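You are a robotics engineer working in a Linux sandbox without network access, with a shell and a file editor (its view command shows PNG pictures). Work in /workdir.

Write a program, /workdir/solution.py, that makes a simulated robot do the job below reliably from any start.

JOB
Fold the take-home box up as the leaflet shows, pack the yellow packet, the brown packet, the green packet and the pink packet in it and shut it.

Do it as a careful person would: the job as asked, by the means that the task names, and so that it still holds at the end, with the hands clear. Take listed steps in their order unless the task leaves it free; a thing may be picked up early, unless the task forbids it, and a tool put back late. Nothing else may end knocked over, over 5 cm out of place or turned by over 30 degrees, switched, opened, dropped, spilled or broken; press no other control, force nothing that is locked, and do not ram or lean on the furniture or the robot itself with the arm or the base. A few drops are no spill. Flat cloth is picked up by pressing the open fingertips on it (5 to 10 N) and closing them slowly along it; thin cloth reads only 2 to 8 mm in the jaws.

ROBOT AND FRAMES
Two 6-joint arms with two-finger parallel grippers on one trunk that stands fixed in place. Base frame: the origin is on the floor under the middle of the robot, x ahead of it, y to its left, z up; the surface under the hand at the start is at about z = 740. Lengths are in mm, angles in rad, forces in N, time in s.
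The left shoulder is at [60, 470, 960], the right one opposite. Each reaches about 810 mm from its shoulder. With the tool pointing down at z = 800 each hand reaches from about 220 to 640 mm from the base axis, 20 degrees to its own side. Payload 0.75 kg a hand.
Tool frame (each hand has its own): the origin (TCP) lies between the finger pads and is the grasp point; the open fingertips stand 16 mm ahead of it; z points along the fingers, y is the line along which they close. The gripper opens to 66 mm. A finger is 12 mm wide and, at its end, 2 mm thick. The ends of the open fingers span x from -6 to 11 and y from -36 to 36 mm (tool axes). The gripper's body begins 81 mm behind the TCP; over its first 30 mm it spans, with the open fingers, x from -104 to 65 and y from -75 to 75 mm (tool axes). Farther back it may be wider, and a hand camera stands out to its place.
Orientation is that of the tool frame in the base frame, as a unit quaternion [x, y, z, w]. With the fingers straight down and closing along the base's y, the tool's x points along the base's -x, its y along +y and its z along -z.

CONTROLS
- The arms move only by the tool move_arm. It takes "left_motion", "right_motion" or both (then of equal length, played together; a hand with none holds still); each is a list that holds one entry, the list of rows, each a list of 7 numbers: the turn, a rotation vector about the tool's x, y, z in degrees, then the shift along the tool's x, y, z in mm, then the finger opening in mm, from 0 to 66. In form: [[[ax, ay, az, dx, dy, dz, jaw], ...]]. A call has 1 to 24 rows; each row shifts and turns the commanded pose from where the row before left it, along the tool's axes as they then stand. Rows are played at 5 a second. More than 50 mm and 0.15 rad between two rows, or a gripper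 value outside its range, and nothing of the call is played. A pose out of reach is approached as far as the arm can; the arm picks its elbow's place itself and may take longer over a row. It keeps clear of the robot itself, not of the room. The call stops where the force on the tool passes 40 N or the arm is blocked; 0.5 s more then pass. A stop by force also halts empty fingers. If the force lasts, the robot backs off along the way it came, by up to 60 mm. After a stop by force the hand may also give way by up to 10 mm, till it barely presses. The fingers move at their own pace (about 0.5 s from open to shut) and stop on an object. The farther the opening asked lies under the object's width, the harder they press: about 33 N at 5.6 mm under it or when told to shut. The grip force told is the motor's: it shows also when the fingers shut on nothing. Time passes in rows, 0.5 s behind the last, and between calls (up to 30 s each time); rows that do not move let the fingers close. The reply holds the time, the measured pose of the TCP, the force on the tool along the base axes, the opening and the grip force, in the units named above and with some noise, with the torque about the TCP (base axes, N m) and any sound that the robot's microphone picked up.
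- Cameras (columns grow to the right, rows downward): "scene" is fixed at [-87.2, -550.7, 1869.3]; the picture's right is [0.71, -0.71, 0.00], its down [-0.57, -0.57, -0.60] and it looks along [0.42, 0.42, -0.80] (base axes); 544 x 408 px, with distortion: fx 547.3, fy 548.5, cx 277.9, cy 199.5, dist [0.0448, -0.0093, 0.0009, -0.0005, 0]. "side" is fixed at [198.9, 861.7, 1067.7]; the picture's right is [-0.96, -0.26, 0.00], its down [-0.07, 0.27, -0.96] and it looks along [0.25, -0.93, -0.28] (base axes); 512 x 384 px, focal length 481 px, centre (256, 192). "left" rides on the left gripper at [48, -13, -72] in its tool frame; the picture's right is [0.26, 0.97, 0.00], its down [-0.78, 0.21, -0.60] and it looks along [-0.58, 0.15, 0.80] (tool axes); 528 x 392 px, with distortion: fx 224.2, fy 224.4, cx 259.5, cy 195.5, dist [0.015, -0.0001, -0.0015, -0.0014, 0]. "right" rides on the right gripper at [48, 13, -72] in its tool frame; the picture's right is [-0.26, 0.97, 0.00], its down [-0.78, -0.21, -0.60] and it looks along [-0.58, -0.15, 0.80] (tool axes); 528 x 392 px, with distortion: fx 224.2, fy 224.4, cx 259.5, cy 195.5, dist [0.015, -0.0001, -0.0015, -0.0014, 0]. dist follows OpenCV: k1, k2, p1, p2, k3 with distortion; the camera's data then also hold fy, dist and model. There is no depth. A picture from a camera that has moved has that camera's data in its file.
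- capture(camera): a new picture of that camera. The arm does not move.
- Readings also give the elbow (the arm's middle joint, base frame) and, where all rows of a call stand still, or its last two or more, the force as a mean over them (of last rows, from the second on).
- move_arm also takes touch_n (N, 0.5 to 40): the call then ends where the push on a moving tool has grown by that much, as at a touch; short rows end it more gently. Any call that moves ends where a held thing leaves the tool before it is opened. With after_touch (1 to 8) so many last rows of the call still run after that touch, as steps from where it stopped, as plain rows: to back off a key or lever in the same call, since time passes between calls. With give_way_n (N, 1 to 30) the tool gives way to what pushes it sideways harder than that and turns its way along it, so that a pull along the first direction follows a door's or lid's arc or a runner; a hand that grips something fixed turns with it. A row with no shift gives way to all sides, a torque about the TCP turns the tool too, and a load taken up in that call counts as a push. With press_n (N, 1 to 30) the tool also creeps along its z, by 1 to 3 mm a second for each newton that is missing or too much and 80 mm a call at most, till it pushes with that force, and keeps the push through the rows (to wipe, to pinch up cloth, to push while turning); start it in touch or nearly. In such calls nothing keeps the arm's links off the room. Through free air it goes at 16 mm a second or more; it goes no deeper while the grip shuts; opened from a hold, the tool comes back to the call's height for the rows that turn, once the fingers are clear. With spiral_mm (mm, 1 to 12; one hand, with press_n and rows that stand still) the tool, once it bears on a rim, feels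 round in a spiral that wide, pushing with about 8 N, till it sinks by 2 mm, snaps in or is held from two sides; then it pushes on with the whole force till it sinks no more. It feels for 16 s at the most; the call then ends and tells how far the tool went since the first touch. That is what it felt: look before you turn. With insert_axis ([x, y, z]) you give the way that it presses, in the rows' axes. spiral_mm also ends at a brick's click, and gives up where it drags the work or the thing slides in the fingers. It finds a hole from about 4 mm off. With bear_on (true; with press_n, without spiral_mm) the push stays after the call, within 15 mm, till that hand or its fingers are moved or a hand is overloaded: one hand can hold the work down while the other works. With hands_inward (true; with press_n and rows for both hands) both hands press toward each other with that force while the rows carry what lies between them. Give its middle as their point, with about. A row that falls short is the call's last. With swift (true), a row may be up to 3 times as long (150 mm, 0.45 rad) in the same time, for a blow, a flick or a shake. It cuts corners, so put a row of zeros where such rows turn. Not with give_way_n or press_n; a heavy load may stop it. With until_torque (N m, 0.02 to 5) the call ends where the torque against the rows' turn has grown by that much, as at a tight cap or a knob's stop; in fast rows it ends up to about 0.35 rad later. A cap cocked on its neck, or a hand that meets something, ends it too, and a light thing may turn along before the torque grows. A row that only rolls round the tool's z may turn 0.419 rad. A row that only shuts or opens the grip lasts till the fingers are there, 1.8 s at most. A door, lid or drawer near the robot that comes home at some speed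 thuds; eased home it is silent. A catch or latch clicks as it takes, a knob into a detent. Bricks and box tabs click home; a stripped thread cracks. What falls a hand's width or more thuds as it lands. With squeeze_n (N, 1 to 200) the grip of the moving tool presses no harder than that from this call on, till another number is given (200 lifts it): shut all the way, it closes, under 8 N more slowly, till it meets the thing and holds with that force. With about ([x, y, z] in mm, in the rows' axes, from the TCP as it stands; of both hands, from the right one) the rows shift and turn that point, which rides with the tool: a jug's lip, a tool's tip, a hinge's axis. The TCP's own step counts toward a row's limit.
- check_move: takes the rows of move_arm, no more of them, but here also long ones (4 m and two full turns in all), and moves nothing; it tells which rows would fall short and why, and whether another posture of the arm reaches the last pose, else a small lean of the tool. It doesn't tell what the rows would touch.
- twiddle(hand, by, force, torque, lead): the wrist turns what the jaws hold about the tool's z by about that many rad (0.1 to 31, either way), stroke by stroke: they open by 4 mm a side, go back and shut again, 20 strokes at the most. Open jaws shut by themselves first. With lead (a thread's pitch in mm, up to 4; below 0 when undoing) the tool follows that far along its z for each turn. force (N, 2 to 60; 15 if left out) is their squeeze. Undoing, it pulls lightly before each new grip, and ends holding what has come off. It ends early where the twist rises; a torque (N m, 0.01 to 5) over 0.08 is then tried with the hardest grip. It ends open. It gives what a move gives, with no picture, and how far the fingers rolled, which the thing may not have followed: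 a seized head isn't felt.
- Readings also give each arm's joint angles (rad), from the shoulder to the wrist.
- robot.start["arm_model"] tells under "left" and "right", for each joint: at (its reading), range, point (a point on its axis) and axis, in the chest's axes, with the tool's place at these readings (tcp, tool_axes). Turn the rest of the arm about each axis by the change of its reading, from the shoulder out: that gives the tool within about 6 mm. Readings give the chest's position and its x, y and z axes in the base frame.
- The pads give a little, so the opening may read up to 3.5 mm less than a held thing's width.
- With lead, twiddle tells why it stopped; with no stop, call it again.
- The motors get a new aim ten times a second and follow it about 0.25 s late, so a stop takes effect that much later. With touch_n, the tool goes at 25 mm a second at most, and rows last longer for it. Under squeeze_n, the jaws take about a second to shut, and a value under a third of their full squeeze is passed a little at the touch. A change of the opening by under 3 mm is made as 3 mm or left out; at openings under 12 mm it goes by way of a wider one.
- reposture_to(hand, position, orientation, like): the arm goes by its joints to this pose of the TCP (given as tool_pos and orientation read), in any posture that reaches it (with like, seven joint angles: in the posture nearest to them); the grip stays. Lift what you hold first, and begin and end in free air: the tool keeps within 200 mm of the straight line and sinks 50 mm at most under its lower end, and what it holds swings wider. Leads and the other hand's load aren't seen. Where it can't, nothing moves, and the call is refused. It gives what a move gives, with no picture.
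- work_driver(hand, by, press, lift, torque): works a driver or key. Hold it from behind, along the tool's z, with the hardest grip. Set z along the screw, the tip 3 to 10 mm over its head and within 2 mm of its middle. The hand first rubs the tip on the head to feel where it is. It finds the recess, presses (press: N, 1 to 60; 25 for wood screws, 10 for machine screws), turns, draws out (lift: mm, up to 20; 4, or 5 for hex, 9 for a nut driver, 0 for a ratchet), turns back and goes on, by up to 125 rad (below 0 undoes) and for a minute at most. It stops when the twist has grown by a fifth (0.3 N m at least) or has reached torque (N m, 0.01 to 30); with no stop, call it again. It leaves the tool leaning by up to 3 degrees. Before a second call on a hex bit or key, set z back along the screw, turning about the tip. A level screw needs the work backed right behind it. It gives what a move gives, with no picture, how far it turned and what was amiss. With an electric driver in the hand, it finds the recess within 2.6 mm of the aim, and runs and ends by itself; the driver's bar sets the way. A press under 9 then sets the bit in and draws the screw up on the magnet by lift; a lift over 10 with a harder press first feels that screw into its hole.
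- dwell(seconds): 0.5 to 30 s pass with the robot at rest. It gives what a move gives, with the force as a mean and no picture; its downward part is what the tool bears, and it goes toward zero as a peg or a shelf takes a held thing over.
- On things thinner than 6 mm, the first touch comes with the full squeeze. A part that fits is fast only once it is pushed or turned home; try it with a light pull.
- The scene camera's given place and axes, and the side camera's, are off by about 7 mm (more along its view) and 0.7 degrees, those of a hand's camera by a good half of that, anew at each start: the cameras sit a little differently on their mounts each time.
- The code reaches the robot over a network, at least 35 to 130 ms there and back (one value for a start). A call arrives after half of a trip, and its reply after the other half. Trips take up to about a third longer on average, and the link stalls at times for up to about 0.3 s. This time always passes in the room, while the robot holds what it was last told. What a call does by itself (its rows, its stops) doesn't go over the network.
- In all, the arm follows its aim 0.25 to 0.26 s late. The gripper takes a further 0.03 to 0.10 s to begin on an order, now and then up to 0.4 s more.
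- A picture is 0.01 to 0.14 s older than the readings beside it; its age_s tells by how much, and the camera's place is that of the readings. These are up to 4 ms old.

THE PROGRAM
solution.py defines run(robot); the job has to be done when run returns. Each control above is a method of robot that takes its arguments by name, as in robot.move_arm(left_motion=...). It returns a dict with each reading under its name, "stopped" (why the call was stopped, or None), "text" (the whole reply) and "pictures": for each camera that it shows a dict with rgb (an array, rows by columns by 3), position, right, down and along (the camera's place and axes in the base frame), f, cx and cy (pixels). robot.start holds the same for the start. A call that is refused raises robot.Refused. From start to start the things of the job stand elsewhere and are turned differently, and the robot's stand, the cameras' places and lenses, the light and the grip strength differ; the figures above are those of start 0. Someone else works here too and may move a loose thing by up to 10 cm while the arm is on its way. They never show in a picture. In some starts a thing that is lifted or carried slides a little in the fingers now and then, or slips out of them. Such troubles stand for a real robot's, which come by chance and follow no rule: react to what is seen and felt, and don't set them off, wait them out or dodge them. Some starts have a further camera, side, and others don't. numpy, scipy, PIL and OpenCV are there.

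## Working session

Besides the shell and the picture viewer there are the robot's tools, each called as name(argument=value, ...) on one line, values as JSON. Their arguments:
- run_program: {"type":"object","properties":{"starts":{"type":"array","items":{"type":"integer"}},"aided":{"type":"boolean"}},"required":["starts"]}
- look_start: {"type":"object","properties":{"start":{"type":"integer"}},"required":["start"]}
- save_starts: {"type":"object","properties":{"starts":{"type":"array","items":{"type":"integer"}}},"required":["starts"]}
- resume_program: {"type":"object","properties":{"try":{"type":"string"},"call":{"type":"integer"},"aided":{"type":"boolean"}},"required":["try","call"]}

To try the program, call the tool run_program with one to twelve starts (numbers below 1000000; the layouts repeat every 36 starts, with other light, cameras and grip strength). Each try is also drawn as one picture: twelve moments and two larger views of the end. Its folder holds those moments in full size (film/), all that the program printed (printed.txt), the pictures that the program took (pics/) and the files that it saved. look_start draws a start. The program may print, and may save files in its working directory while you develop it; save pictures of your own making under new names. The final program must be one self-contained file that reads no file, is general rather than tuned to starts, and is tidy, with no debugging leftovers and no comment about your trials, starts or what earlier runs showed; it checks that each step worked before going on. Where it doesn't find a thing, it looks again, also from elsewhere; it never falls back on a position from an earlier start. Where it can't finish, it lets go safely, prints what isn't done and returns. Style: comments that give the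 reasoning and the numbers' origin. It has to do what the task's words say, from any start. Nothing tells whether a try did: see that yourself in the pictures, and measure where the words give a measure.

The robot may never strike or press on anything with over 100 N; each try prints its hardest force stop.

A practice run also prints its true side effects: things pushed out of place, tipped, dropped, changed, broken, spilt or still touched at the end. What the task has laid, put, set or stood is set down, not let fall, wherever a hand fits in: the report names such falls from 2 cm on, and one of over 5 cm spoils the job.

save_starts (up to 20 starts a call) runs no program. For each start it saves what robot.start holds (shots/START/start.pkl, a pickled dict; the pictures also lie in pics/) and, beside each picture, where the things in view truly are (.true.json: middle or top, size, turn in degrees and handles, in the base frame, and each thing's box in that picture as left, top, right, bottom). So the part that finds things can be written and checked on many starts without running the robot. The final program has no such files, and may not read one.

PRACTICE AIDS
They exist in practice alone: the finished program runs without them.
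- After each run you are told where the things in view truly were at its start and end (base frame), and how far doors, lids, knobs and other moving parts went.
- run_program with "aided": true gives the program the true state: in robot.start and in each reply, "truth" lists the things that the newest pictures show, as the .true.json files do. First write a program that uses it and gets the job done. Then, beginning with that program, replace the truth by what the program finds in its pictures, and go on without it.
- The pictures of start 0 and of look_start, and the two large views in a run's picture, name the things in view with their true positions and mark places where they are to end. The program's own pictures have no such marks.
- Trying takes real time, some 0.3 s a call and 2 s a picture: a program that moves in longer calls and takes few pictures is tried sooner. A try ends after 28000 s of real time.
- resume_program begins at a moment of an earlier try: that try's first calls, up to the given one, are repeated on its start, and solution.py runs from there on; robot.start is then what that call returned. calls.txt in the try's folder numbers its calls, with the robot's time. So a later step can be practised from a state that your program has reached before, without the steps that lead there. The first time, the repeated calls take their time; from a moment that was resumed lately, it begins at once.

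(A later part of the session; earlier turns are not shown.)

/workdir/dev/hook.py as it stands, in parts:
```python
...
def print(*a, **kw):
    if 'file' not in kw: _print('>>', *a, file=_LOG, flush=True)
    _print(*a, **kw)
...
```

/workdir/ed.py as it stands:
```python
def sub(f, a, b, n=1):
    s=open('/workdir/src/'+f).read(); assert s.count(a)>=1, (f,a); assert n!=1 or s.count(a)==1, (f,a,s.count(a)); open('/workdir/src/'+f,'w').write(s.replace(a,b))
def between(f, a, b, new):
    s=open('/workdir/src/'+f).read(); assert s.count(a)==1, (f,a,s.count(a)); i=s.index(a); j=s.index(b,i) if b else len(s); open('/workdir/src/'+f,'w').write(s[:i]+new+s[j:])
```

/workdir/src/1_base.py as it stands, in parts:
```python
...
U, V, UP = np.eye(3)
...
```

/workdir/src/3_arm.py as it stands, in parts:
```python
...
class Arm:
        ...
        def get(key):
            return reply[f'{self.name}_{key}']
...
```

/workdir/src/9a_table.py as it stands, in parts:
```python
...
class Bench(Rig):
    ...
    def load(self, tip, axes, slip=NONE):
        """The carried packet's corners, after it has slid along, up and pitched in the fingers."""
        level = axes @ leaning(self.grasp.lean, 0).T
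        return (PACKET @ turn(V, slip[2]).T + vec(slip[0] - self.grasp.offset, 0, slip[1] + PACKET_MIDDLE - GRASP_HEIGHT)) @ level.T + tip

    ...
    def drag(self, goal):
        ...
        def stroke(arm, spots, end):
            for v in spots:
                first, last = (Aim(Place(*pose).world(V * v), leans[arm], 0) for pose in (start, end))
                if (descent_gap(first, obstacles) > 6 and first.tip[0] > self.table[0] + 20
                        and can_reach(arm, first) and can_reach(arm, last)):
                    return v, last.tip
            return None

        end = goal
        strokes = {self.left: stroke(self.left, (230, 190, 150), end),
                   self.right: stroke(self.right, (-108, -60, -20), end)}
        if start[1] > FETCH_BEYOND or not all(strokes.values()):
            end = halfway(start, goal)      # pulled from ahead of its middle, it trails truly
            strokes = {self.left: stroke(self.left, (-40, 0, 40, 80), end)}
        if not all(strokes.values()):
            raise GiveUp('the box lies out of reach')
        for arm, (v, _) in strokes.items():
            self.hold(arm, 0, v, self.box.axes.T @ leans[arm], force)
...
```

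run_program(starts=[1,14,15,5,4,13], aided=true)

```text
start 1: the program ran to its end; ended at 147 s after 99 calls; force stops 0; side effects: none; picture: runs/065_start1/film.png
truly, at the start (base frame, mm): take-home box middle [487.0, 174.0, 742.0], turned 22.0 degrees; packet middle [403.0, -132.0, 752.0], turned 56.0 degrees; take-home box inside top [487.0, 176.0, 743.0], turned 22.0 degrees; packet middle [477.0, -256.0, 752.0], turned 7.0 degrees; packet middle [603.0, -50.0, 752.0], turned -9.0 degrees; packet middle [642.0, -233.0, 752.0], turned -43.0 degrees; take-home box left side middle [382.0, 132.0, 742.0], turned to -0.0 degrees (shut 90.0, open 0.0); take-home box left back ear middle [343.0, 233.0, 742.0], turned to 0.0 degrees (shut 90.0, open 0.0); take-home box back wall middle [447.0, 275.0, 742.0], turned to -0.1 degrees (shut 90.0, open 0.0); take-home box left front ear middle [423.0, 30.0, 742.0], turned to -0.0 degrees (shut 90.0, open 0.0); take-home box left lid wing middle [312.0, 335.0, 741.0], turned to 0.0 degrees (shut 90.0, open 0.0); take-home box front wall middle [527.0, 73.0, 742.0], turned to -0.0 degrees (shut 90.0, open 0.0); take-home box lid middle [409.0, 371.0, 741.0], turned to 0.1 degrees (shut 90.0, open 0.0); take-home box wall top middle [536.0, 50.0, 742.0], turned to 0.0 degrees (shut 90.0, open 0.0); take-home box right side middle [592.0, 216.0, 742.0], turned to -0.0 degrees (shut 90.0, open 0.0); take-home box right back ear middle [552.0, 316.0, 742.0], turned to 0.0 degrees (shut 90.0, open 0.0)
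truly, at the end (base frame, mm): take-home box middle [402.0, 0.0, 742.0], turned 1.0 degrees; packet middle [554.0, -155.0, 752.0], turned -136.0 degrees; take-home box inside top [402.0, 2.0, 743.0], turned 1.0 degrees; packet middle [477.0, -256.0, 752.0], turned 7.0 degrees; packet middle [579.0, -304.0, 752.0], turned -1.0 degrees; packet middle [642.0, -233.0, 752.0], turned -43.0 degrees; take-home box back wall middle [400.0, 108.0, 742.0], turned to -0.0 degrees (shut 90.0, open 0.0); take-home box lid middle [397.0, 211.0, 741.0], turned to 0.0 degrees (shut 90.0, open 0.0); take-home box right back ear middle [513.0, 110.0, 742.0], turned to 0.1 degrees (shut 90.0, open 0.0); take-home box left back ear middle [287.0, 105.0, 742.0], turned to 0.1 degrees (shut 90.0, open 0.0); take-home box right lid wing middle [501.0, 217.0, 742.0], turned to 0.2 degrees (shut 90.0, open 0.0); take-home box left lid wing middle [294.0, 212.0, 742.0], turned to 0.2 degrees (shut 90.0, open 0.0); take-home box right side middle [515.0, 3.0, 742.0], turned to 0.4 degrees (shut 90.0, open 0.0); take-home box left side middle [289.0, -3.0, 742.0], turned to 0.4 degrees (shut 90.0, open 0.0); take-home box lid flap middle [395.0, 310.0, 742.0], turned to 0.2 degrees (shut 90.0, open 0.0); take-home box inner wall middle [406.0, -157.0, 742.0], turned to 0.1 degrees (shut 90.0, open 0.0)
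truly, parts that move: take-home box left side turns from 90 (shut) to 0 (open) degrees: -0 at the start, -0 to 0.4 on the way, 0.4 at the end; take-home box left back ear turns from 90 (shut) to 0 (open) degrees: 0 at the start, 0 to 0.1 on the way, 0.1 at the end; take-home box back wall turns from 90 (shut) to 0 (open) degrees: -0.1 at the start, -0.1 to 0 on the way, -0 at the end; take-home box left front ear turns from 90 (shut) to 0 (open) degrees: -0 at the start, -0 to 0.1 on the way, 0.1 at the end; take-home box left lid wing turns from 90 (shut) to 0 (open) degrees: 0 at the start, 0 to 0.2 on the way, 0.2 at the end; take-home box front wall turns from 90 (shut) to 0 (open) degrees: -0 at the start, -0.1 to 0.2 on the way, -0 at the end; take-home box lid turns from 90 (shut) to 0 (open) degrees: 0.1 at the start, -0 to 0.1 on the way, 0 at the end; take-home box wall top turns from 90 (shut) to 0 (open) degrees: 0 at the start, 0 to 0.7 on the way, 0.6 at the end
STOPPED by hook
calls 99 t146 steps 7 last: calibrate the arms | T[402 0 1]

start 14: the program ran to its end; ended at 123 s after 86 calls; force stops 0; side effects: none; picture: runs/065_start14/film.png
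truly, at the start (base frame, mm): take-home box middle [355.0, 68.0, 741.0], turned -26.0 degrees; packet middle [273.0, -223.0, 752.0], turned -85.0 degrees; take-home box inside top [356.0, 70.0, 743.0], turned -26.0 degrees; packet middle [368.0, -226.0, 752.0], turned -82.0 degrees; packet middle [598.0, -240.0, 752.0], turned 81.0 degrees; packet middle [483.0, -278.0, 752.0], turned 0.0 degrees; take-home box front wall middle [308.0, -30.0, 741.0], turned to -0.0 degrees (shut 90.0, open 0.0); take-home box wall top middle [298.0, -52.0, 741.0], turned to -0.0 degrees (shut 90.0, open 0.0); take-home box right side middle [457.0, 19.0, 741.0], turned to 0.0 degrees (shut 90.0, open 0.0); take-home box inner wall middle [287.0, -74.0, 741.0], turned to 0.0 degrees (shut 90.0, open 0.0); take-home box right front ear middle [409.0, -80.0, 741.0], turned to -0.0 degrees (shut 90.0, open 0.0); take-home box left side middle [253.0, 117.0, 741.0], turned to 0.0 degrees (shut 90.0, open 0.0); take-home box left front ear middle [205.0, 17.0, 741.0], turned to -0.0 degrees (shut 90.0, open 0.0); take-home box back wall middle [402.0, 166.0, 741.0], turned to -0.0 degrees (shut 90.0, open 0.0); take-home box right back ear middle [503.0, 117.0, 741.0], turned to 0.0 degrees (shut 90.0, open 0.0); take-home box left back ear middle [299.0, 214.0, 741.0], turned to 0.0 degrees (shut 90.0, open 0.0)
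truly, at the end (base frame, mm): take-home box middle [392.0, -3.0, 742.0], turned -3.0 degrees; packet middle [275.0, -220.0, 752.0], turned -45.0 degrees; take-home box inside top [392.0, -1.0, 743.0], turned -3.0 degrees; packet middle [485.0, -212.0, 752.0], turned 1.0 degrees; packet middle [598.0, -240.0, 752.0], turned 81.0 degrees; packet middle [483.0, -278.0, 752.0], turned 0.0 degrees; take-home box back wall middle [397.0, 105.0, 742.0], turned to -0.1 degrees (shut 90.0, open 0.0); take-home box lid middle [402.0, 208.0, 741.0], turned to 0.1 degrees (shut 90.0, open 0.0); take-home box left back ear middle [284.0, 110.0, 742.0], turned to 0.2 degrees (shut 90.0, open 0.0); take-home box right back ear middle [510.0, 99.0, 742.0], turned to 0.2 degrees (shut 90.0, open 0.0); take-home box left lid wing middle [298.0, 216.0, 742.0], turned to 0.3 degrees (shut 90.0, open 0.0); take-home box right lid wing middle [505.0, 206.0, 742.0], turned to 0.4 degrees (shut 90.0, open 0.0); take-home box left side middle [279.0, 2.0, 742.0], turned to 0.3 degrees (shut 90.0, open 0.0); take-home box right side middle [505.0, -8.0, 742.0], turned to 0.2 degrees (shut 90.0, open 0.0); take-home box lid flap middle [406.0, 307.0, 742.0], turned to 0.3 degrees (shut 90.0, open 0.0); take-home box inner wall middle [385.0, -160.0, 742.0], turned to 0.0 degrees (shut 90.0, open 0.0)
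truly, parts that move: take-home box front wall turns from 90 (shut) to 0 (open) degrees: -0 at the start, -0 to 0.1 on the way, 0 at the end; take-home box wall top turns from 90 (shut) to 0 (open) degrees: -0 at the start, -0 to 0.2 on the way, 0.2 at the end; take-home box right side turns from 90 (shut) to 0 (open) degrees: 0 at the start, 0 to 0.2 on the way, 0.2 at the end; take-home box inner wall turns from 90 (shut) to 0 (open) degrees: 0 at the start, 0 to 0 on the way, 0 at the end; take-home box right front ear turns from 90 (shut) to 0 (open) degrees: -0 at the start, -0 to 0.1 on the way, 0.1 at the end; take-home box left side turns from 90 (shut) to 0 (open) degrees: 0 at the start, 0 to 0.3 on the way, 0.3 at the end; take-home box left front ear turns from 90 (shut) to 0 (open) degrees: -0 at the start, -0 to 0.1 on the way, 0.1 at the end; take-home box back wall turns from 90 (shut) to 0 (open) degrees: -0 at the start, -0.2 to -0 on the way, -0.1 at the end
STOPPED by hook
calls 86 t123 steps 6 last: calibrate the arms | T[392 -3 -3]

start 15: the program ran to its end; ended at 177 s after 126 calls; force stops 0; side effects: none; picture: runs/065_start15/film.png
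truly, at the start (base frame, mm): take-home box middle [430.0, 148.0, 741.0], turned 25.0 degrees; packet middle [326.0, -170.0, 752.0], turned -70.0 degrees; take-home box inside top [429.0, 150.0, 743.0], turned 25.0 degrees; packet middle [419.0, -155.0, 752.0], turned -78.0 degrees; packet middle [560.0, -88.0, 752.0], turned -9.0 degrees; packet middle [572.0, -168.0, 752.0], turned -10.0 degrees; take-home box left side middle [327.0, 101.0, 741.0], turned to 0.0 degrees (shut 90.0, open 0.0); take-home box left back ear middle [282.0, 199.0, 741.0], turned to 0.0 degrees (shut 90.0, open 0.0); take-home box left front ear middle [374.0, 1.0, 741.0], turned to -0.0 degrees (shut 90.0, open 0.0); take-home box back wall middle [384.0, 247.0, 741.0], turned to -0.0 degrees (shut 90.0, open 0.0); take-home box front wall middle [475.0, 50.0, 741.0], turned to -0.0 degrees (shut 90.0, open 0.0); take-home box wall top middle [486.0, 28.0, 741.0], turned to -0.0 degrees (shut 90.0, open 0.0); take-home box inner wall middle [496.0, 5.0, 741.0], turned to 0.0 degrees (shut 90.0, open 0.0); take-home box left lid wing middle [246.0, 299.0, 741.0], turned to 0.0 degrees (shut 90.0, open 0.0); take-home box right side middle [532.0, 196.0, 741.0], turned to 0.0 degrees (shut 90.0, open 0.0); take-home box lid middle [341.0, 340.0, 741.0], turned to 0.0 degrees (shut 90.0, open 0.0)
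truly, at the end (base frame, mm): take-home box middle [413.0, 4.0, 742.0], turned 2.0 degrees; packet middle [526.0, -243.0, 752.0], turned -178.0 degrees; take-home box inside top [413.0, 5.0, 743.0], turned 2.0 degrees; packet middle [362.0, -231.0, 752.0], turned -1.0 degrees; packet middle [670.0, -212.0, 752.0], turned 31.0 degrees; packet middle [587.0, -167.0, 752.0], turned 15.0 degrees; take-home box back wall middle [410.0, 112.0, 742.0], turned to -0.0 degrees (shut 90.0, open 0.0); take-home box lid middle [406.0, 215.0, 741.0], turned to 0.0 degrees (shut 90.0, open 0.0); take-home box right back ear middle [523.0, 115.0, 742.0], turned to 0.1 degrees (shut 90.0, open 0.0); take-home box left back ear middle [297.0, 107.0, 742.0], turned to 0.1 degrees (shut 90.0, open 0.0); take-home box left lid wing middle [303.0, 214.0, 742.0], turned to 0.6 degrees (shut 90.0, open 0.0); take-home box right lid wing middle [510.0, 221.0, 742.0], turned to 0.4 degrees (shut 90.0, open 0.0); take-home box right side middle [526.0, 7.0, 742.0], turned to 0.4 degrees (shut 90.0, open 0.0); take-home box left side middle [300.0, 0.0, 742.0], turned to 0.4 degrees (shut 90.0, open 0.0); take-home box lid flap middle [403.0, 313.0, 742.0], turned to 0.3 degrees (shut 90.0, open 0.0); take-home box inner wall middle [419.0, -154.0, 742.0], turned to 0.0 degrees (shut 90.0, open 0.0)
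truly, parts that move: take-home box left side turns from 90 (shut) to 0 (open) degrees: 0 at the start, 0 to 0.4 on the way, 0.4 at the end; take-home box left back ear turns from 90 (shut) to 0 (open) degrees: 0 at the start, 0 to 0.1 on the way, 0.1 at the end; take-home box left front ear turns from 90 (shut) to 0 (open) degrees: -0 at the start, -0 to 0.1 on the way, 0.1 at the end; take-home box back wall turns from 90 (shut) to 0 (open) degrees: -0 at the start, -0.1 to -0 on the way, -0 at the end; take-home box front wall turns from 90 (shut) to 0 (open) degrees: -0 at the start, -0.1 to 0.1 on the way, -0 at the end; take-home box wall top turns from 90 (shut) to 0 (open) degrees: -0 at the start, -0 to 0.6 on the way, 0.6 at the end; take-home box inner wall turns from 90 (shut) to 0 (open) degrees: 0 at the start, 0 to 0 on the way, 0 at the end; take-home box left lid wing turns from 90 (shut) to 0 (open) degrees: 0 at the start, 0 to 0.6 on the way, 0.6 at the end
STOPPED by hook
calls 126 t177 steps 9 last: calibrate the arms | T[413 4 2]

start 5: the program ran to its end; ended at 71 s after 49 calls; force stops 0; side effects: none; picture: runs/065_start5/film.png
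truly, at the start (base frame, mm): take-home box middle [420.0, 38.0, 741.0], turned -19.0 degrees; packet middle [328.0, -280.0, 752.0], turned -86.0 degrees; take-home box inside top [420.0, 40.0, 743.0], turned -19.0 degrees; packet middle [406.0, -271.0, 752.0], turned -73.0 degrees; packet middle [555.0, -318.0, 752.0], turned 161.0 degrees; packet middle [651.0, -178.0, 752.0], turned 158.0 degrees; take-home box left side middle [313.0, 75.0, 741.0], turned to 0.0 degrees (shut 90.0, open 0.0); take-home box left front ear middle [277.0, -29.0, 741.0], turned to -0.0 degrees (shut 90.0, open 0.0); take-home box front wall middle [385.0, -64.0, 741.0], turned to -0.0 degrees (shut 90.0, open 0.0); take-home box left back ear middle [348.0, 177.0, 741.0], turned to 0.0 degrees (shut 90.0, open 0.0); take-home box wall top middle [376.0, -88.0, 741.0], turned to -0.0 degrees (shut 90.0, open 0.0); take-home box back wall middle [455.0, 141.0, 741.0], turned to -0.0 degrees (shut 90.0, open 0.0); take-home box inner wall middle [369.0, -111.0, 741.0], turned to 0.0 degrees (shut 90.0, open 0.0); take-home box right side middle [527.0, 1.0, 741.0], turned to 0.0 degrees (shut 90.0, open 0.0); take-home box right front ear middle [491.0, -103.0, 741.0], turned to -0.0 degrees (shut 90.0, open 0.0); take-home box right back ear middle [561.0, 103.0, 741.0], turned to 0.0 degrees (shut 90.0, open 0.0)
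truly, at the end (base frame, mm): take-home box middle [409.0, 4.0, 742.0], turned -4.0 degrees; packet middle [328.0, -280.0, 752.0], turned -86.0 degrees; take-home box inside top [409.0, 6.0, 743.0], turned -4.0 degrees; packet middle [409.0, -282.0, 752.0], turned -105.0 degrees; packet middle [555.0, -318.0, 752.0], turned 161.0 degrees; packet middle [651.0, -178.0, 752.0], turned 158.0 degrees; take-home box back wall middle [417.0, 112.0, 742.0], turned to -0.0 degrees (shut 90.0, open 0.0); take-home box lid middle [425.0, 215.0, 741.0], turned to 0.0 degrees (shut 90.0, open 0.0); take-home box left back ear middle [305.0, 120.0, 742.0], turned to 0.0 degrees (shut 90.0, open 0.0); take-home box right back ear middle [530.0, 103.0, 742.0], turned to 0.0 degrees (shut 90.0, open 0.0); take-home box left lid wing middle [322.0, 225.0, 742.0], turned to 0.2 degrees (shut 90.0, open 0.0); take-home box right lid wing middle [528.0, 210.0, 742.0], turned to 0.3 degrees (shut 90.0, open 0.0); take-home box left side middle [296.0, 13.0, 742.0], turned to 0.1 degrees (shut 90.0, open 0.0); take-home box right side middle [522.0, -5.0, 742.0], turned to 0.0 degrees (shut 90.0, open 0.0); take-home box lid flap middle [432.0, 313.0, 742.0], turned to 0.3 degrees (shut 90.0, open 0.0); take-home box inner wall middle [397.0, -153.0, 742.0], turned to 0.0 degrees (shut 90.0, open 0.0)
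truly, parts that move: take-home box left side turns from 90 (shut) to 0 (open) degrees: 0 at the start, 0 to 0.1 on the way, 0.1 at the end; take-home box left front ear turns from 90 (shut) to 0 (open) degrees: -0 at the start, -0 to 0.1 on the way, 0.1 at the end; take-home box front wall turns from 90 (shut) to 0 (open) degrees: -0 at the start, -0 to -0 on the way, -0 at the end; take-home box left back ear turns from 90 (shut) to 0 (open) degrees: 0 at the start, 0 to 0 on the way, 0 at the end; take-home box wall top turns from 90 (shut) to 0 (open) degrees: -0 at the start, -0 to 0.9 on the way, 0.9 at the end; take-home box back wall turns from 90 (shut) to 0 (open) degrees: -0 at the start, -0.1 to -0 on the way, -0 at the end; take-home box inner wall turns from 90 (shut) to 0 (open) degrees: 0 at the start, 0 to 0 on the way, 0 at the end; take-home box right side turns from 90 (shut) to 0 (open) degrees: 0 at the start, 0 to 0 on the way, 0 at the end
STOPPED by hook
calls 49 t70 steps 4 last: calibrate the arms | T[409 4 -4]

start 4: the program ran to its end; ended at 63 s after 45 calls; force stops 0; side effects: none; picture: runs/065_start4/film.png
truly, at the start (base frame, mm): take-home box middle [410.0, 18.0, 741.0], turned -13.0 degrees; packet middle [335.0, -197.0, 752.0], turned -43.0 degrees; take-home box inside top [411.0, 20.0, 743.0], turned -13.0 degrees; packet middle [651.0, -268.0, 752.0], turned 81.0 degrees; packet middle [486.0, -258.0, 752.0], turned 91.0 degrees; packet middle [561.0, -261.0, 752.0], turned -85.0 degrees; take-home box left side middle [300.0, 43.0, 741.0], turned to 0.0 degrees (shut 90.0, open 0.0); take-home box inner wall middle [375.0, -136.0, 741.0], turned to 0.0 degrees (shut 90.0, open 0.0);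 take-home box left back ear middle [324.0, 148.0, 741.0], turned to 0.0 degrees (shut 90.0, open 0.0); take-home box back wall middle [434.0, 123.0, 741.0], turned to -0.0 degrees (shut 90.0, open 0.0); take-home box wall top middle [381.0, -112.0, 741.0], turned to -0.0 degrees (shut 90.0, open 0.0); take-home box left front ear middle [276.0, -65.0, 741.0], turned to -0.0 degrees (shut 90.0, open 0.0); take-home box front wall middle [386.0, -88.0, 741.0], turned to -0.0 degrees (shut 90.0, open 0.0); take-home box right front ear middle [496.0, -115.0, 741.0], turned to -0.0 degrees (shut 90.0, open 0.0); take-home box right side middle [521.0, -7.0, 741.0], turned to 0.0 degrees (shut 90.0, open 0.0); take-home box right back ear middle [544.0, 98.0, 741.0], turned to 0.0 degrees (shut 90.0, open 0.0)
truly, at the end (base frame, mm): take-home box middle [408.0, -1.0, 742.0], turned -4.0 degrees; packet middle [364.0, -276.0, 752.0], turned -43.0 degrees; take-home box inside top [408.0, 1.0, 743.0], turned -4.0 degrees; packet middle [651.0, -268.0, 752.0], turned 81.0 degrees; packet middle [486.0, -258.0, 752.0], turned 91.0 degrees; packet middle [561.0, -261.0, 752.0], turned -85.0 degrees; take-home box back wall middle [415.0, 107.0, 742.0], turned to -0.0 degrees (shut 90.0, open 0.0); take-home box lid middle [422.0, 210.0, 741.0], turned to 0.0 degrees (shut 90.0, open 0.0); take-home box left back ear middle [303.0, 114.0, 742.0], turned to 0.0 degrees (shut 90.0, open 0.0); take-home box right back ear middle [528.0, 99.0, 742.0], turned to 0.0 degrees (shut 90.0, open 0.0); take-home box left lid wing middle [319.0, 220.0, 742.0], turned to 0.2 degrees (shut 90.0, open 0.0); take-home box right lid wing middle [525.0, 206.0, 742.0], turned to 0.3 degrees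 (shut 90.0, open 0.0); take-home box left side middle [295.0, 6.0, 742.0], turned to 0.0 degrees (shut 90.0, open 0.0); take-home box right side middle [521.0, -8.0, 742.0], turned to 0.0 degrees (shut 90.0, open 0.0); take-home box lid flap middle [428.0, 308.0, 742.0], turned to 0.3 degrees (shut 90.0, open 0.0); take-home box inner wall middle [398.0, -158.0, 742.0], turned to -0.0 degrees (shut 90.0, open 0.0)
truly, parts that move: take-home box left side turns from 90 (shut) to 0 (open) degrees: 0 at the start, 0 to 0 on the way, 0 at the end; take-home box inner wall turns from 90 (shut) to 0 (open) degrees: 0 at the start, 0 to 0 on the way, -0 at the end; take-home box left back ear turns from 90 (shut) to 0 (open) degrees: 0 at the start, 0 to 0 on the way, 0 at the end; take-home box back wall turns from 90 (shut) to 0 (open) degrees: -0 at the start, -0.1 to -0 on the way, -0 at the end; take-home box wall top turns from 90 (shut) to 0 (open) degrees: -0 at the start, -0 to 0.7 on the way, 0.7 at the end; take-home box left front ear turns from 90 (shut) to 0 (open) degrees: -0 at the start, -0 to 0.1 on the way, 0.1 at the end; take-home box front wall turns from 90 (shut) to 0 (open) degrees: -0 at the start, -0.1 to -0 on the way, 0 at the end; take-home box right front ear turns from 90 (shut) to 0 (open) degrees: -0 at the start, -0 to 0.1 on the way, 0.1 at the end
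STOPPED by hook
calls 45 t62 steps 4 last: calibrate the arms | T[408 -1 -4]

start 13: the program ran to its end; ended at 147 s after 107 calls; force stops 0; side effects: none; picture: runs/065_start13/film.png
truly, at the start (base frame, mm): take-home box middle [482.0, 165.0, 741.0], turned 11.0 degrees; packet middle [328.0, -241.0, 752.0], turned -99.0 degrees; take-home box inside top [481.0, 167.0, 743.0], turned 11.0 degrees; packet middle [393.0, -147.0, 752.0], turned -96.0 degrees; packet middle [477.0, -147.0, 752.0], turned -84.0 degrees; packet middle [565.0, -108.0, 752.0], turned 103.0 degrees; take-home box left front ear middle [391.0, 36.0, 741.0], turned to -0.0 degrees (shut 90.0, open 0.0); take-home box inner wall middle [511.0, 10.0, 741.0], turned to 0.0 degrees (shut 90.0, open 0.0); take-home box left side middle [370.0, 144.0, 741.0], turned to 0.0 degrees (shut 90.0, open 0.0); take-home box wall top middle [507.0, 34.0, 741.0], turned to -0.0 degrees (shut 90.0, open 0.0); take-home box left back ear middle [351.0, 250.0, 741.0], turned to 0.0 degrees (shut 90.0, open 0.0); take-home box front wall middle [502.0, 59.0, 741.0], turned to -0.0 degrees (shut 90.0, open 0.0); take-home box back wall middle [461.0, 271.0, 741.0], turned to -0.0 degrees (shut 90.0, open 0.0); take-home box left lid wing middle [340.0, 356.0, 741.0], turned to 0.0 degrees (shut 90.0, open 0.0); take-home box right front ear middle [613.0, 78.0, 741.0], turned to -0.0 degrees (shut 90.0, open 0.0); take-home box lid middle [442.0, 373.0, 741.0], turned to 0.0 degrees (shut 90.0, open 0.0)
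truly, at the end (base frame, mm): take-home box middle [412.0, 9.0, 742.0], turned 1.0 degrees; packet middle [333.0, -246.0, 752.0], turned -45.0 degrees; take-home box inside top [412.0, 11.0, 743.0], turned 1.0 degrees; packet middle [480.0, -271.0, 752.0], turned -179.0 degrees; packet middle [501.0, -210.0, 752.0], turned 179.0 degrees; packet middle [592.0, -122.0, 752.0], turned 45.0 degrees; take-home box back wall middle [410.0, 117.0, 742.0], turned to -0.1 degrees (shut 90.0, open 0.0); take-home box lid middle [408.0, 220.0, 741.0], turned to 0.1 degrees (shut 90.0, open 0.0); take-home box left back ear middle [297.0, 114.0, 742.0], turned to 0.4 degrees (shut 90.0, open 0.0); take-home box right back ear middle [523.0, 119.0, 742.0], turned to 0.1 degrees (shut 90.0, open 0.0); take-home box left lid wing middle [304.0, 221.0, 742.0], turned to 0.3 degrees (shut 90.0, open 0.0); take-home box right lid wing middle [511.0, 225.0, 742.0], turned to 0.3 degrees (shut 90.0, open 0.0); take-home box left side middle [299.0, 7.0, 742.0], turned to 0.4 degrees (shut 90.0, open 0.0); take-home box right side middle [525.0, 12.0, 742.0], turned to 0.5 degrees (shut 90.0, open 0.0); take-home box lid flap middle [406.0, 319.0, 742.0], turned to 0.2 degrees (shut 90.0, open 0.0); take-home box inner wall middle [416.0, -148.0, 742.0], turned to 0.1 degrees (shut 90.0, open 0.0)
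truly, parts that move: take-home box left front ear turns from 90 (shut) to 0 (open) degrees: -0 at the start, -0 to 0.1 on the way, 0.1 at the end; take-home box inner wall turns from 90 (shut) to 0 (open) degrees: 0 at the start, 0 to 0.1 on the way, 0.1 at the end; take-home box left side turns from 90 (shut) to 0 (open) degrees: 0 at the start, 0 to 0.4 on the way, 0.4 at the end; take-home box wall top turns from 90 (shut) to 0 (open) degrees: -0 at the start, -0 to 0.5 on the way, 0.5 at the end; take-home box left back ear turns from 90 (shut) to 0 (open) degrees: 0 at the start, 0 to 0.4 on the way, 0.4 at the end; take-home box front wall turns from 90 (shut) to 0 (open) degrees: -0 at the start, -0 to 0.1 on the way, -0 at the end; take-home box back wall turns from 90 (shut) to 0 (open) degrees: -0 at the start, -0.1 to -0 on the way, -0.1 at the end; take-home box left lid wing turns from 90 (shut) to 0 (open) degrees: 0 at the start, 0 to 0.3 on the way, 0.3 at the end
STOPPED by hook
calls 107 t147 steps 8 last: calibrate the arms | T[412 9 1]
```

```bash
cd /workdir; for s in 1 14 15 5 4 13; do echo == $s; python3 lg.py 065_start$s | grep -E "STEP|LOOK|>>" | cut -c1-110| awk '/slide/{p=1} p' | grep -v "^>> "; done; grep -A8 " hold:" runs/065_start5/log.txt | grep -v PACKET | cut -c1-170 | tail -14
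```

```text
== 1
STEP call 46 t76 slide the blank into reach 
  LOOK 53 q=0.76 [490.7 179.3 22.3] err[3.7 5.3 0.6] 
  LOOK 63 q=0.76 [437.2 79.8 17.3] err[5.2 3.8 0.8] 
STEP call 63 t103 slide the blank into reach 
  LOOK 67 q=0.75 [437.0 79.7 17.1] err[5.0 3.7 0.6] 
  LOOK 81 q=0.69 [412.2 6.9 3.4] err[5.2 2.9 0.6] 
STEP call 81 t126 slide the blank into reach 
  LOOK 85 q=0.71 [412.4 7.0 3.4] err[5.4 3.0 0.6] 
  LOOK 99 q=0.71 [408.1 3.2 1.9] err[6.1 3.2 0.5] 
STEP call 99 t146 calibrate the arms 
== 14
STEP call 44 t65 slide the blank into reach 
  LOOK 51 q=0.79 [361.8 72.2 -25.1] err[6.8 4.2 0.5] 
  LOOK 67 q=0.81 [392.0 11.6 -7.6] err[7.0 4.6 0.4] 
STEP call 67 t101 slide the blank into reach 
  LOOK 71 q=0.81 [391.7 11.3 -7.7] err[6.7 4.3 0.4] 
  LOOK 86 q=0.83 [399.1 1.9 -2.2] err[7.1 4.9 0.4] 
STEP call 86 t123 calibrate the arms 
== 15
STEP call 75 t117 slide the blank into reach 
  LOOK 81 q=0.72 [437.2 148.7 25.0] err[7.2 0.7 0.2] 
  LOOK 90 q=0.72 [446.3 76.1 23.8] err[7.3 0.1 -0.1] 
STEP call 90 t134 slide the blank into reach 
  LOOK 94 q=0.71 [446.3 76.0 23.8] err[7.3 -0.0 -0.2] 
  LOOK 108 q=0.80 [426.5 1.8 3.6] err[7.5 -2.2 0.0] 
STEP call 108 t157 slide the blank into reach 
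  LOOK 112 q=0.82 [426.2 1.6 3.8] err[7.2 -2.4 0.3] 
  LOOK 126 q=0.85 [420.5 1.8 2.0] err[7.5 -2.2 -0.1] 
STEP call 126 t177 calibrate the arms 
== 5
STEP call 29 t42 slide the blank into reach 
  LOOK 35 q=0.85 [418.9 38.4 -19.0] err[-1.1 0.4 -0.2] 
  LOOK 49 q=0.87 [408.4 4.0 -4.3] err[-0.6 0.0 0.0] 
STEP call 49 t70 calibrate the arms 
== 4
STEP call 25 t37 slide the blank into reach 
  LOOK 29 q=0.78 [408.7 21.9 -12.3] err[-1.3 3.9 0.3] 
  LOOK 45 q=0.75 [407.0 3.2 -3.2] err[-1.0 4.2 0.7] 
STEP call 45 t62 calibrate the arms 
== 13
STEP call 74 t108 slide the blank into reach 
  LOOK 80 q=0.80 [482.2 161.8 10.8] err[0.2 -3.2 -0.0] 
  LOOK 89 q=0.86 [430.5 79.5 6.8] err[0.5 -3.5 -0.1] 
STEP call 89 t125 slide the blank into reach 
  LOOK 93 q=0.85 [430.4 79.5 6.8] err[0.4 -3.5 -0.1] 
  LOOK 107 q=0.85 [412.4 5.8 1.3] err[0.4 -3.2 0.1] 
STEP call 107 t147 calibrate the arms 
    36   52 hold:1104            L[2 222 97]d[-0 -5 2]F[5 -0 -1]w0 T[420 38 -19]  
    37   54 hold:1105            L[4 224 19]d[1 -3 2]F[-3 -0 2]w0 T[420 38 -19]  
    38   56 hold:1106            L[3 224 3]d[0 -2 -2]F[3 -1 16]w0 T[420 38 -19]  
    39   58 hold:1104            L[3 225 3]d[1 -1 -2]F[4 -1 16]w0 R[-0 -106 95]d[-0 -2 -1]F[-1 -4 2]w0 T[420 38 -19]  
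    40   60 hold:1105            L[3 225 4]d[1 -1 -1]F[2 -1 15]w0 R[3 -103 18]d[3 0 -0]F[-1 -2 3]w0 T[420 38 -19]  
    41   61 hold:1106            L[3 225 4]d[1 -1 -1]F[4 0 16]w0 R[1 -105 4]d[1 -1 -2]F[2 5 10]w0 T[420 38 -19]  
    42   65 drag:1579            L[-4 230 5]d[-3 -2 -0]F[6 -1 5]w0 R[0 -111 3]d[0 -4 -3]F[-0 6 4]w0 T[409 4 -4]  
    43   66 drag:1582            L[2 231 75]d[2 -1 -0]F[-0 1 -2]w0 R[1 -107 75]d[1 -0 -0]F[0 0 -2]w0 T[409 4 -4]  
    44   67 stand_by:1327        L[3 231 76]d[3 -1 1]F[0 -1 -3]w0 R[-1 -108 108]d[-0 -1 -2]F[-0 0 -4]w0 T[409 4 -4]  
    45   69 stand_by:1330        L[3 230 77]d[4 -1 2]F[1 -0 -3]w0 T[409 4 -4]  
    46   70 watch:1339           L[3 115 135]d[3 1 1]F[-4 3 -0]w66 T[409 4 -4]  
  LOOK 49 q=0.87 cpu0.2 [408.4 4.0 -4.3] err[-0.6 0.0 0.0]  
```

```bash
cd /workdir; python3 - <<'E'
from ed import sub
sub('9a_table.py',"        end = goal\n","        end = goal + UP * 0.15 * (goal - start)     # the fingertips creep, by about that much of a turn\n")
E
python3 lg.py 064_start2 | cut -c1-200; cat t22.py | head -40; grep SURVEY runs/06[345]*/log.txt | cut -c6-230 | sort -u -k1,1 | head -30
```

```text
STEP call 0 t0 find the things 
  SURVEY [468.1 195.5 8.1] [3.1 -5.5 -0.5] table [257 -282] leaflet [613 85 -7] {'yellow': '[291 -175 87]', 'brown': '[394 -145 58]', 'green': '[484 -118 94]', 'pink': '[617 -212 156]'} sightings 9
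STEP call 14 t17 move the yellow packet aside 
  SLIP 34 [2.45 -2.97 -0.98] [0.67] Grasp(lean=10, skew=0, tilt=0, offset=0)
STEP call 36 t50 move the brown packet aside 
  SLIP 49 [4.06 -2.95 -1.17] [0.69] Grasp(lean=10, skew=0, tilt=0, offset=0)
STEP call 51 t71 move the green packet aside 
>> Trouble when trying to move the green packet aside: no way to move the green packet aside
     MISS 54 right 39 [575 -262 869]
  LOOK 58 q=0.87 [467.9 195.0 8.1] err[2.9 -6.0 -0.4] 
STEP call 58 t79 move the green packet aside 
>> Trouble when trying to move the green packet aside: no way to move the green packet aside
  LOOK 63 q=0.87 [467.9 195.0 8.1] err[2.9 -6.0 -0.4] 
STEP call 63 t82 move the green packet aside 
>> Trouble when trying to move the green packet aside: no way to move the green packet aside
  LOOK 68 q=0.87 [467.9 195.0 8.1] err[2.9 -6.0 -0.4] 
STEP call 68 t85 move the green packet aside 
>> Trouble when trying to move the green packet aside: no way to move the green packet aside
  LOOK 73 q=0.87 [467.9 194.9 8.1] err[2.9 -6.1 -0.4] 
STEP call 73 t88 move the green packet aside 
>> Trouble when trying to move the green packet aside: no way to move the green packet aside
  LOOK 78 q=0.87 [467.9 195.0 8.1] err[2.9 -6.0 -0.4] 
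STEP call 78 t92 move the green packet aside 
>> too many
>> STOPPED by hook
>> calls 78 t92 steps 9 last: move the green packet aside | T[465 201 9]
from lib import *
j=loadjob('060_start7',479); ob=j.obstacles('green'); p=j.packets['green']; print(p,j.leaflet,j.box.pose)
for arm in (j.right,j.left):
    print(arm.name,[ (g,round(descent_gap(a,ob))) for g,a in ways_to_take(arm,p,ob)])
for g in GRASPS:
  for end in (0,180):
    a=grasp_aim(p,end,g,54+abs(g.skew)/3)
    if can_reach(j.right,a) and g.tilt==0: print(g,end,round(descent_gap(a,ob)), round(descent_gap(a,box_rims(j.box))))
063_start0/log.txt:  SURVEY [435.5 76.9 -2.6] [1.5 -3.1 0.0] table [207 -382] leaflet [591 103 2] {'yellow': '[297 -259 74]', 'brown': '[474 -331 8]', 'green': '[620 -215 83]', 'pink': '[508 -198 134]'} sightings 9
063_start1/log.txt:  SURVEY [490.2 179.4 22.2] [3.2 5.4 0.5] table [305 -326] leaflet [726 201 -9] {'yellow': '[410 -125 57]', 'brown': '[485 -251 8]', 'green': '[608 -43 171]', 'pink': '[648 -225 138]'} sightings 9
063_start10/log.txt:  SURVEY [476.0 150.1 2.6] [-0.0 0.1 0.3] table [303 -326] leaflet [695 160 -7] {'yellow': '[383 -137 131]', 'brown': '[710 -202 85]', 'green': '[573 -123 168]', 'pink': '[600 -241 79]'} sightings 9
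063_start2/log.txt:  SURVEY [467.9 195.3 8.0] [2.9 -5.7 -0.5] table [257 -282] leaflet [612 84 -7] {'yellow': '[291 -175 86]', 'brown': '[395 -145 58]', 'green': '[484 -118 94]', 'pink': '[618 -212 156]'} sightings 9
063_start4/log.txt:  SURVEY [408.8 21.0 -12.2] [-1.2 3.0 0.4] table [251 -374] leaflet [654 103 1] {'yellow': '[338 -194 137]', 'brown': '[652 -260 81]', 'green': '[489 -251 92]', 'pink': '[564 -254 97]'} sightings 9
063_start5/log.txt:  SURVEY [418.2 39.3 -18.9] [-1.8 1.3 -0.2] table [251 -378] leaflet [619 126 -4] {'yellow': '[329 -277 94]', 'brown': '[405 -268 107]', 'green': '[554 -316 161]', 'pink': '[646 -176 158]'} sightings 9
063_start6/log.txt:  SURVEY [503.1 228.7 20.3] [-5.9 -0.3 -0.3] table [249 -330] leaflet [685 146 2] {'yellow': '[383 -195 77]', 'brown': '[517 -49 43]', 'green': '[654 -215 104]', 'pink': '[509 -179 146]'} sightings 8
063_start8/log.txt:  SURVEY [419.0 67.7 12.7] [1.0 -1.3 0.5] table [203 -430] leaflet [615 30 -0] {'yellow': '[304 -256 76]', 'brown': '[390 -222 102]', 'green': '[570 -206 90]', 'pink': '[488 -194 76]'} sightings 9
064_start1/log.txt:  SURVEY [490.6 179.6 22.2] [3.6 5.6 0.5] table [305 -326] leaflet [726 199 -9] {'yellow': '[411 -125 57]', 'brown': '[485 -251 7]', 'green': '[607 -42 171]', 'pink': '[648 -225 138]'} sightings 9
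064_start10/log.txt:  SURVEY [476.2 150.1 2.6] [0.2 0.1 0.4] table [303 -326] leaflet [696 159 -7] {'yellow': '[383 -138 131]', 'brown': '[710 -203 85]', 'green': '[573 -123 168]', 'pink': '[600 -240 79]'} sightings 9
064_start11/log.txt:  SURVEY [339.0 133.4 0.9] [2.0 1.4 -0.1] table [207 -374] leaflet [624 192 -5] {'yellow': '[304 -211 92]', 'brown': '[625 -147 17]', 'green': '[470 -190 99]', 'pink': '[623 -299 168]'} sightings 9
064_start12/log.txt:  SURVEY [408.1 103.0 -3.4] [3.1 2.0 0.2] table [209 -322] leaflet [649 58 11] {'yellow': '[307 -182 81]', 'brown': '[461 -194 91]', 'green': '[554 -79 70]', 'pink': '[648 -236 133]'} sightings 9
064_start13/log.txt:  SURVEY [482.1 162.6 10.8] [0.1 -2.4 -0.0] table [253 -334] leaflet [664 209 -13] {'yellow': '[330 -243 81]', 'brown': '[393 -147 84]', 'green': '[477 -147 96]', 'pink': '[565 -108 103]'} sightings 9
064_start14/log.txt:  SURVEY [361.2 72.9 -25.2] [6.2 4.9 0.4] table [209 -322] leaflet [616 181 -10] {'yellow': '[284 -217 97]', 'brown': '[378 -219 99]', 'green': '[607 -232 81]', 'pink': '[493 -272 0]'} sightings 9
064_start15/log.txt:  SURVEY [437.5 148.1 24.8] [7.5 0.1 -0.1] table [261 -278] leaflet [682 159 -4] {'yellow': '[334 -169 109]', 'brown': '[426 -153 102]', 'green': '[566 -87 172]', 'pink': '[578 -167 171]'} sightings 9
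064_start2/log.txt:  SURVEY [468.1 195.5 8.1] [3.1 -5.5 -0.5] table [257 -282] leaflet [613 85 -7] {'yellow': '[291 -175 87]', 'brown': '[394 -145 58]', 'green': '[484 -118 94]', 'pink': '[617 -212 156]'} sightings 9
064_start4/log.txt:  SURVEY [409.0 21.2 -12.2] [-1.0 3.2 0.4] table [251 -374] leaflet [654 104 1] {'yellow': '[338 -194 137]', 'brown': '[652 -259 81]', 'green': '[489 -251 92]', 'pink': '[564 -255 97]'} sightings 9
064_start5/log.txt:  SURVEY [418.4 39.0 -18.9] [-1.6 1.0 -0.2] table [251 -378] leaflet [619 128 -5] {'yellow': '[329 -277 94]', 'brown': '[405 -268 107]', 'green': '[554 -316 161]', 'pink': '[647 -176 158]'} sightings 9
065_start1/log.txt:  SURVEY [490.7 179.6 22.2] [3.7 5.6 0.5] table [305 -326] leaflet [726 200 -9] {'yellow': '[411 -125 58]', 'brown': '[485 -251 8]', 'green': '[607 -42 171]', 'pink': '[648 -225 138]'} sightings 9
065_start13/log.txt:  SURVEY [481.9 162.6 10.8] [-0.1 -2.4 -0.1] table [253 -330] leaflet [664 209 -13] {'yellow': '[330 -243 81]', 'brown': '[393 -147 85]', 'green': '[476 -148 96]', 'pink': '[564 -108 102]'} sightings 9
065_start14/log.txt:  SURVEY [361.0 73.0 -25.2] [6.0 5.0 0.3] table [209 -322] leaflet [616 181 -10] {'yellow': '[283 -217 96]', 'brown': '[378 -219 98]', 'green': '[606 -232 81]', 'pink': '[492 -271 0]'} sightings 9
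065_start15/log.txt:  SURVEY [437.5 147.9 24.8] [7.5 -0.1 -0.1] table [261 -278] leaflet [683 168 -3] {'yellow': '[334 -169 109]', 'brown': '[426 -153 102]', 'green': '[566 -87 172]', 'pink': '[578 -168 171]'} sightings 9
065_start4/log.txt:  SURVEY [408.1 21.0 -12.2] [-1.9 3.0 0.4] table [249 -374] leaflet [652 103 1] {'yellow': '[337 -193 137]', 'brown': '[651 -260 81]', 'green': '[489 -252 92]', 'pink': '[563 -255 97]'} sightings 9
065_start5/log.txt:  SURVEY [418.7 39.2 -18.9] [-1.3 1.2 -0.2] table [251 -378] leaflet [620 128 -4] {'yellow': '[330 -277 94]', 'brown': '[406 -268 107]', 'green': '[555 -316 161]', 'pink': '[647 -175 158]'} sightings 9
```

View /workdir/runs/064_start2/film.png

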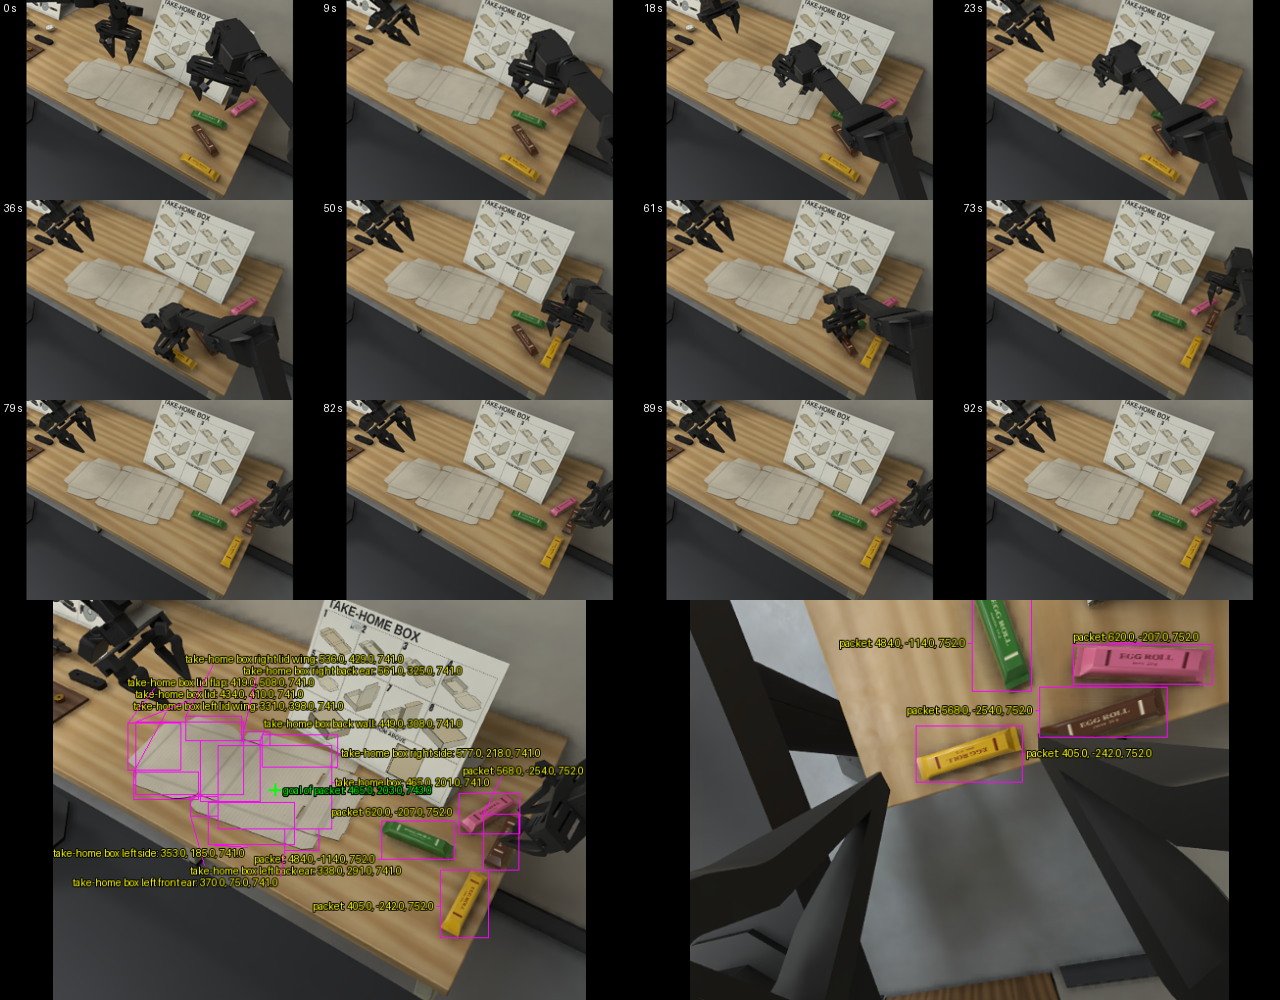

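```bash
cd /workdir; cat truthutil.py; grep -l find_table t*.py; cat $(grep -l find_table t*.py | head -1) | head -30; python3 -c "
import json;print([ (x['name'],x.get('centre'),x.get('yaw')) for x in json.load(open(__import__('glob').glob('shots/2/pics/*scene.true.json')[0])) if 'box' not in x['name']])" 2>&1 | cut -c1-900
```

```text
import json,pickle,numpy as np
def things(s):
    T={};P=[]
    for c in ['scene','left','right','side']:
        for x in json.load(open(f'shots/{s}/pics/000_{c}.true.json'))['things']:
            if x['name']=='packet':
                if not any(p['centre']==x['centre'] for p in P): P.append(x)
            else: T[x['name']]=x
    return T,P
def boxpose(T):
    b=T['take-home box']; ys=[]
    for a,bb in [('left side','right side'),('left front ear','right front ear'),('left back ear','right back ear')]:
        if 'take-home box '+a in T and 'take-home box '+bb in T:
            for k in ['centre','pivot']:
                d=np.subtract(T['take-home box '+bb][k],T['take-home box '+a][k]); ys.append(np.arctan2(d[1],d[0]))
    y=np.mean(ys) if ys else np.radians(b['yaw'])
    return np.array([b['centre'][0],b['centre'][1],y])
t15.py
t16.py
from lib import *
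ALL=pickle.load(open('v/views.pkl','rb')); ims=[]
for s in range(36):
    T,P=things(s); tb=boxpose(T); tb[2]=np.degrees(tb[2]); b=Box(*tb); W=ALL[s]; out=str(s); t=time.time(); Q=[]
    for c in COLOURS:
        p,sh=find_packet(c,W); k=min(P,key=lambda k:norm(p[:2]-k['centre'][:2])); out+=f" {c[0]}{sh:.2f} {norm(p[:2]-k['centre'][:2]):.0f}/{wrap(p[2]-k['yaw'],180):.0f}"; Q.append(p)
    t1=time.time()-t; near,end=find_table(W,b); lf=find_leaflet(W,b); print(out,near,end,lf.round(),'%.1f %.1f'%(t1,time.time()-t))
    if s%3==int(sys.argv[1]):
        v=W[0]; im=rgbof(v).copy(); pl=lambda X,c:cv2.polylines(im,[np.int32(v.pixels(np.array(X,float)))],True,c,1)
        pl(leaflet_points(lf,(0,297))[[0,1,3,2]],(255,0,0)); pl([(near,500,740),(near,end,740),(700,end,740),(near,end,740)],(0,0,255))
        for p in Q: cv2.polylines(im,[cv2.convexHull(np.int32(v.pixels(packet_points(p))))],True,(0,255,255),1)
        cv2.putText(im,str(s),(3,14),0,.5,(255,0,0),2); ims.append(cv2.resize(im,None,fx=.75,fy=.75,interpolation=cv2.INTER_AREA))
show(ims,4)
Traceback (most recent call last):
  File "<string>", line 2, in <module>
    import json;print([ (x['name'],x.get('centre'),x.get('yaw')) for x in json.load(open(__import__('glob').glob('shots/2/pics/*scene.true.json')[0])) if 'box' not in x['name']])
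                                                                                                                                                                       ~^^^^^^^^
TypeError: string indices must be integers, not 'str'
```

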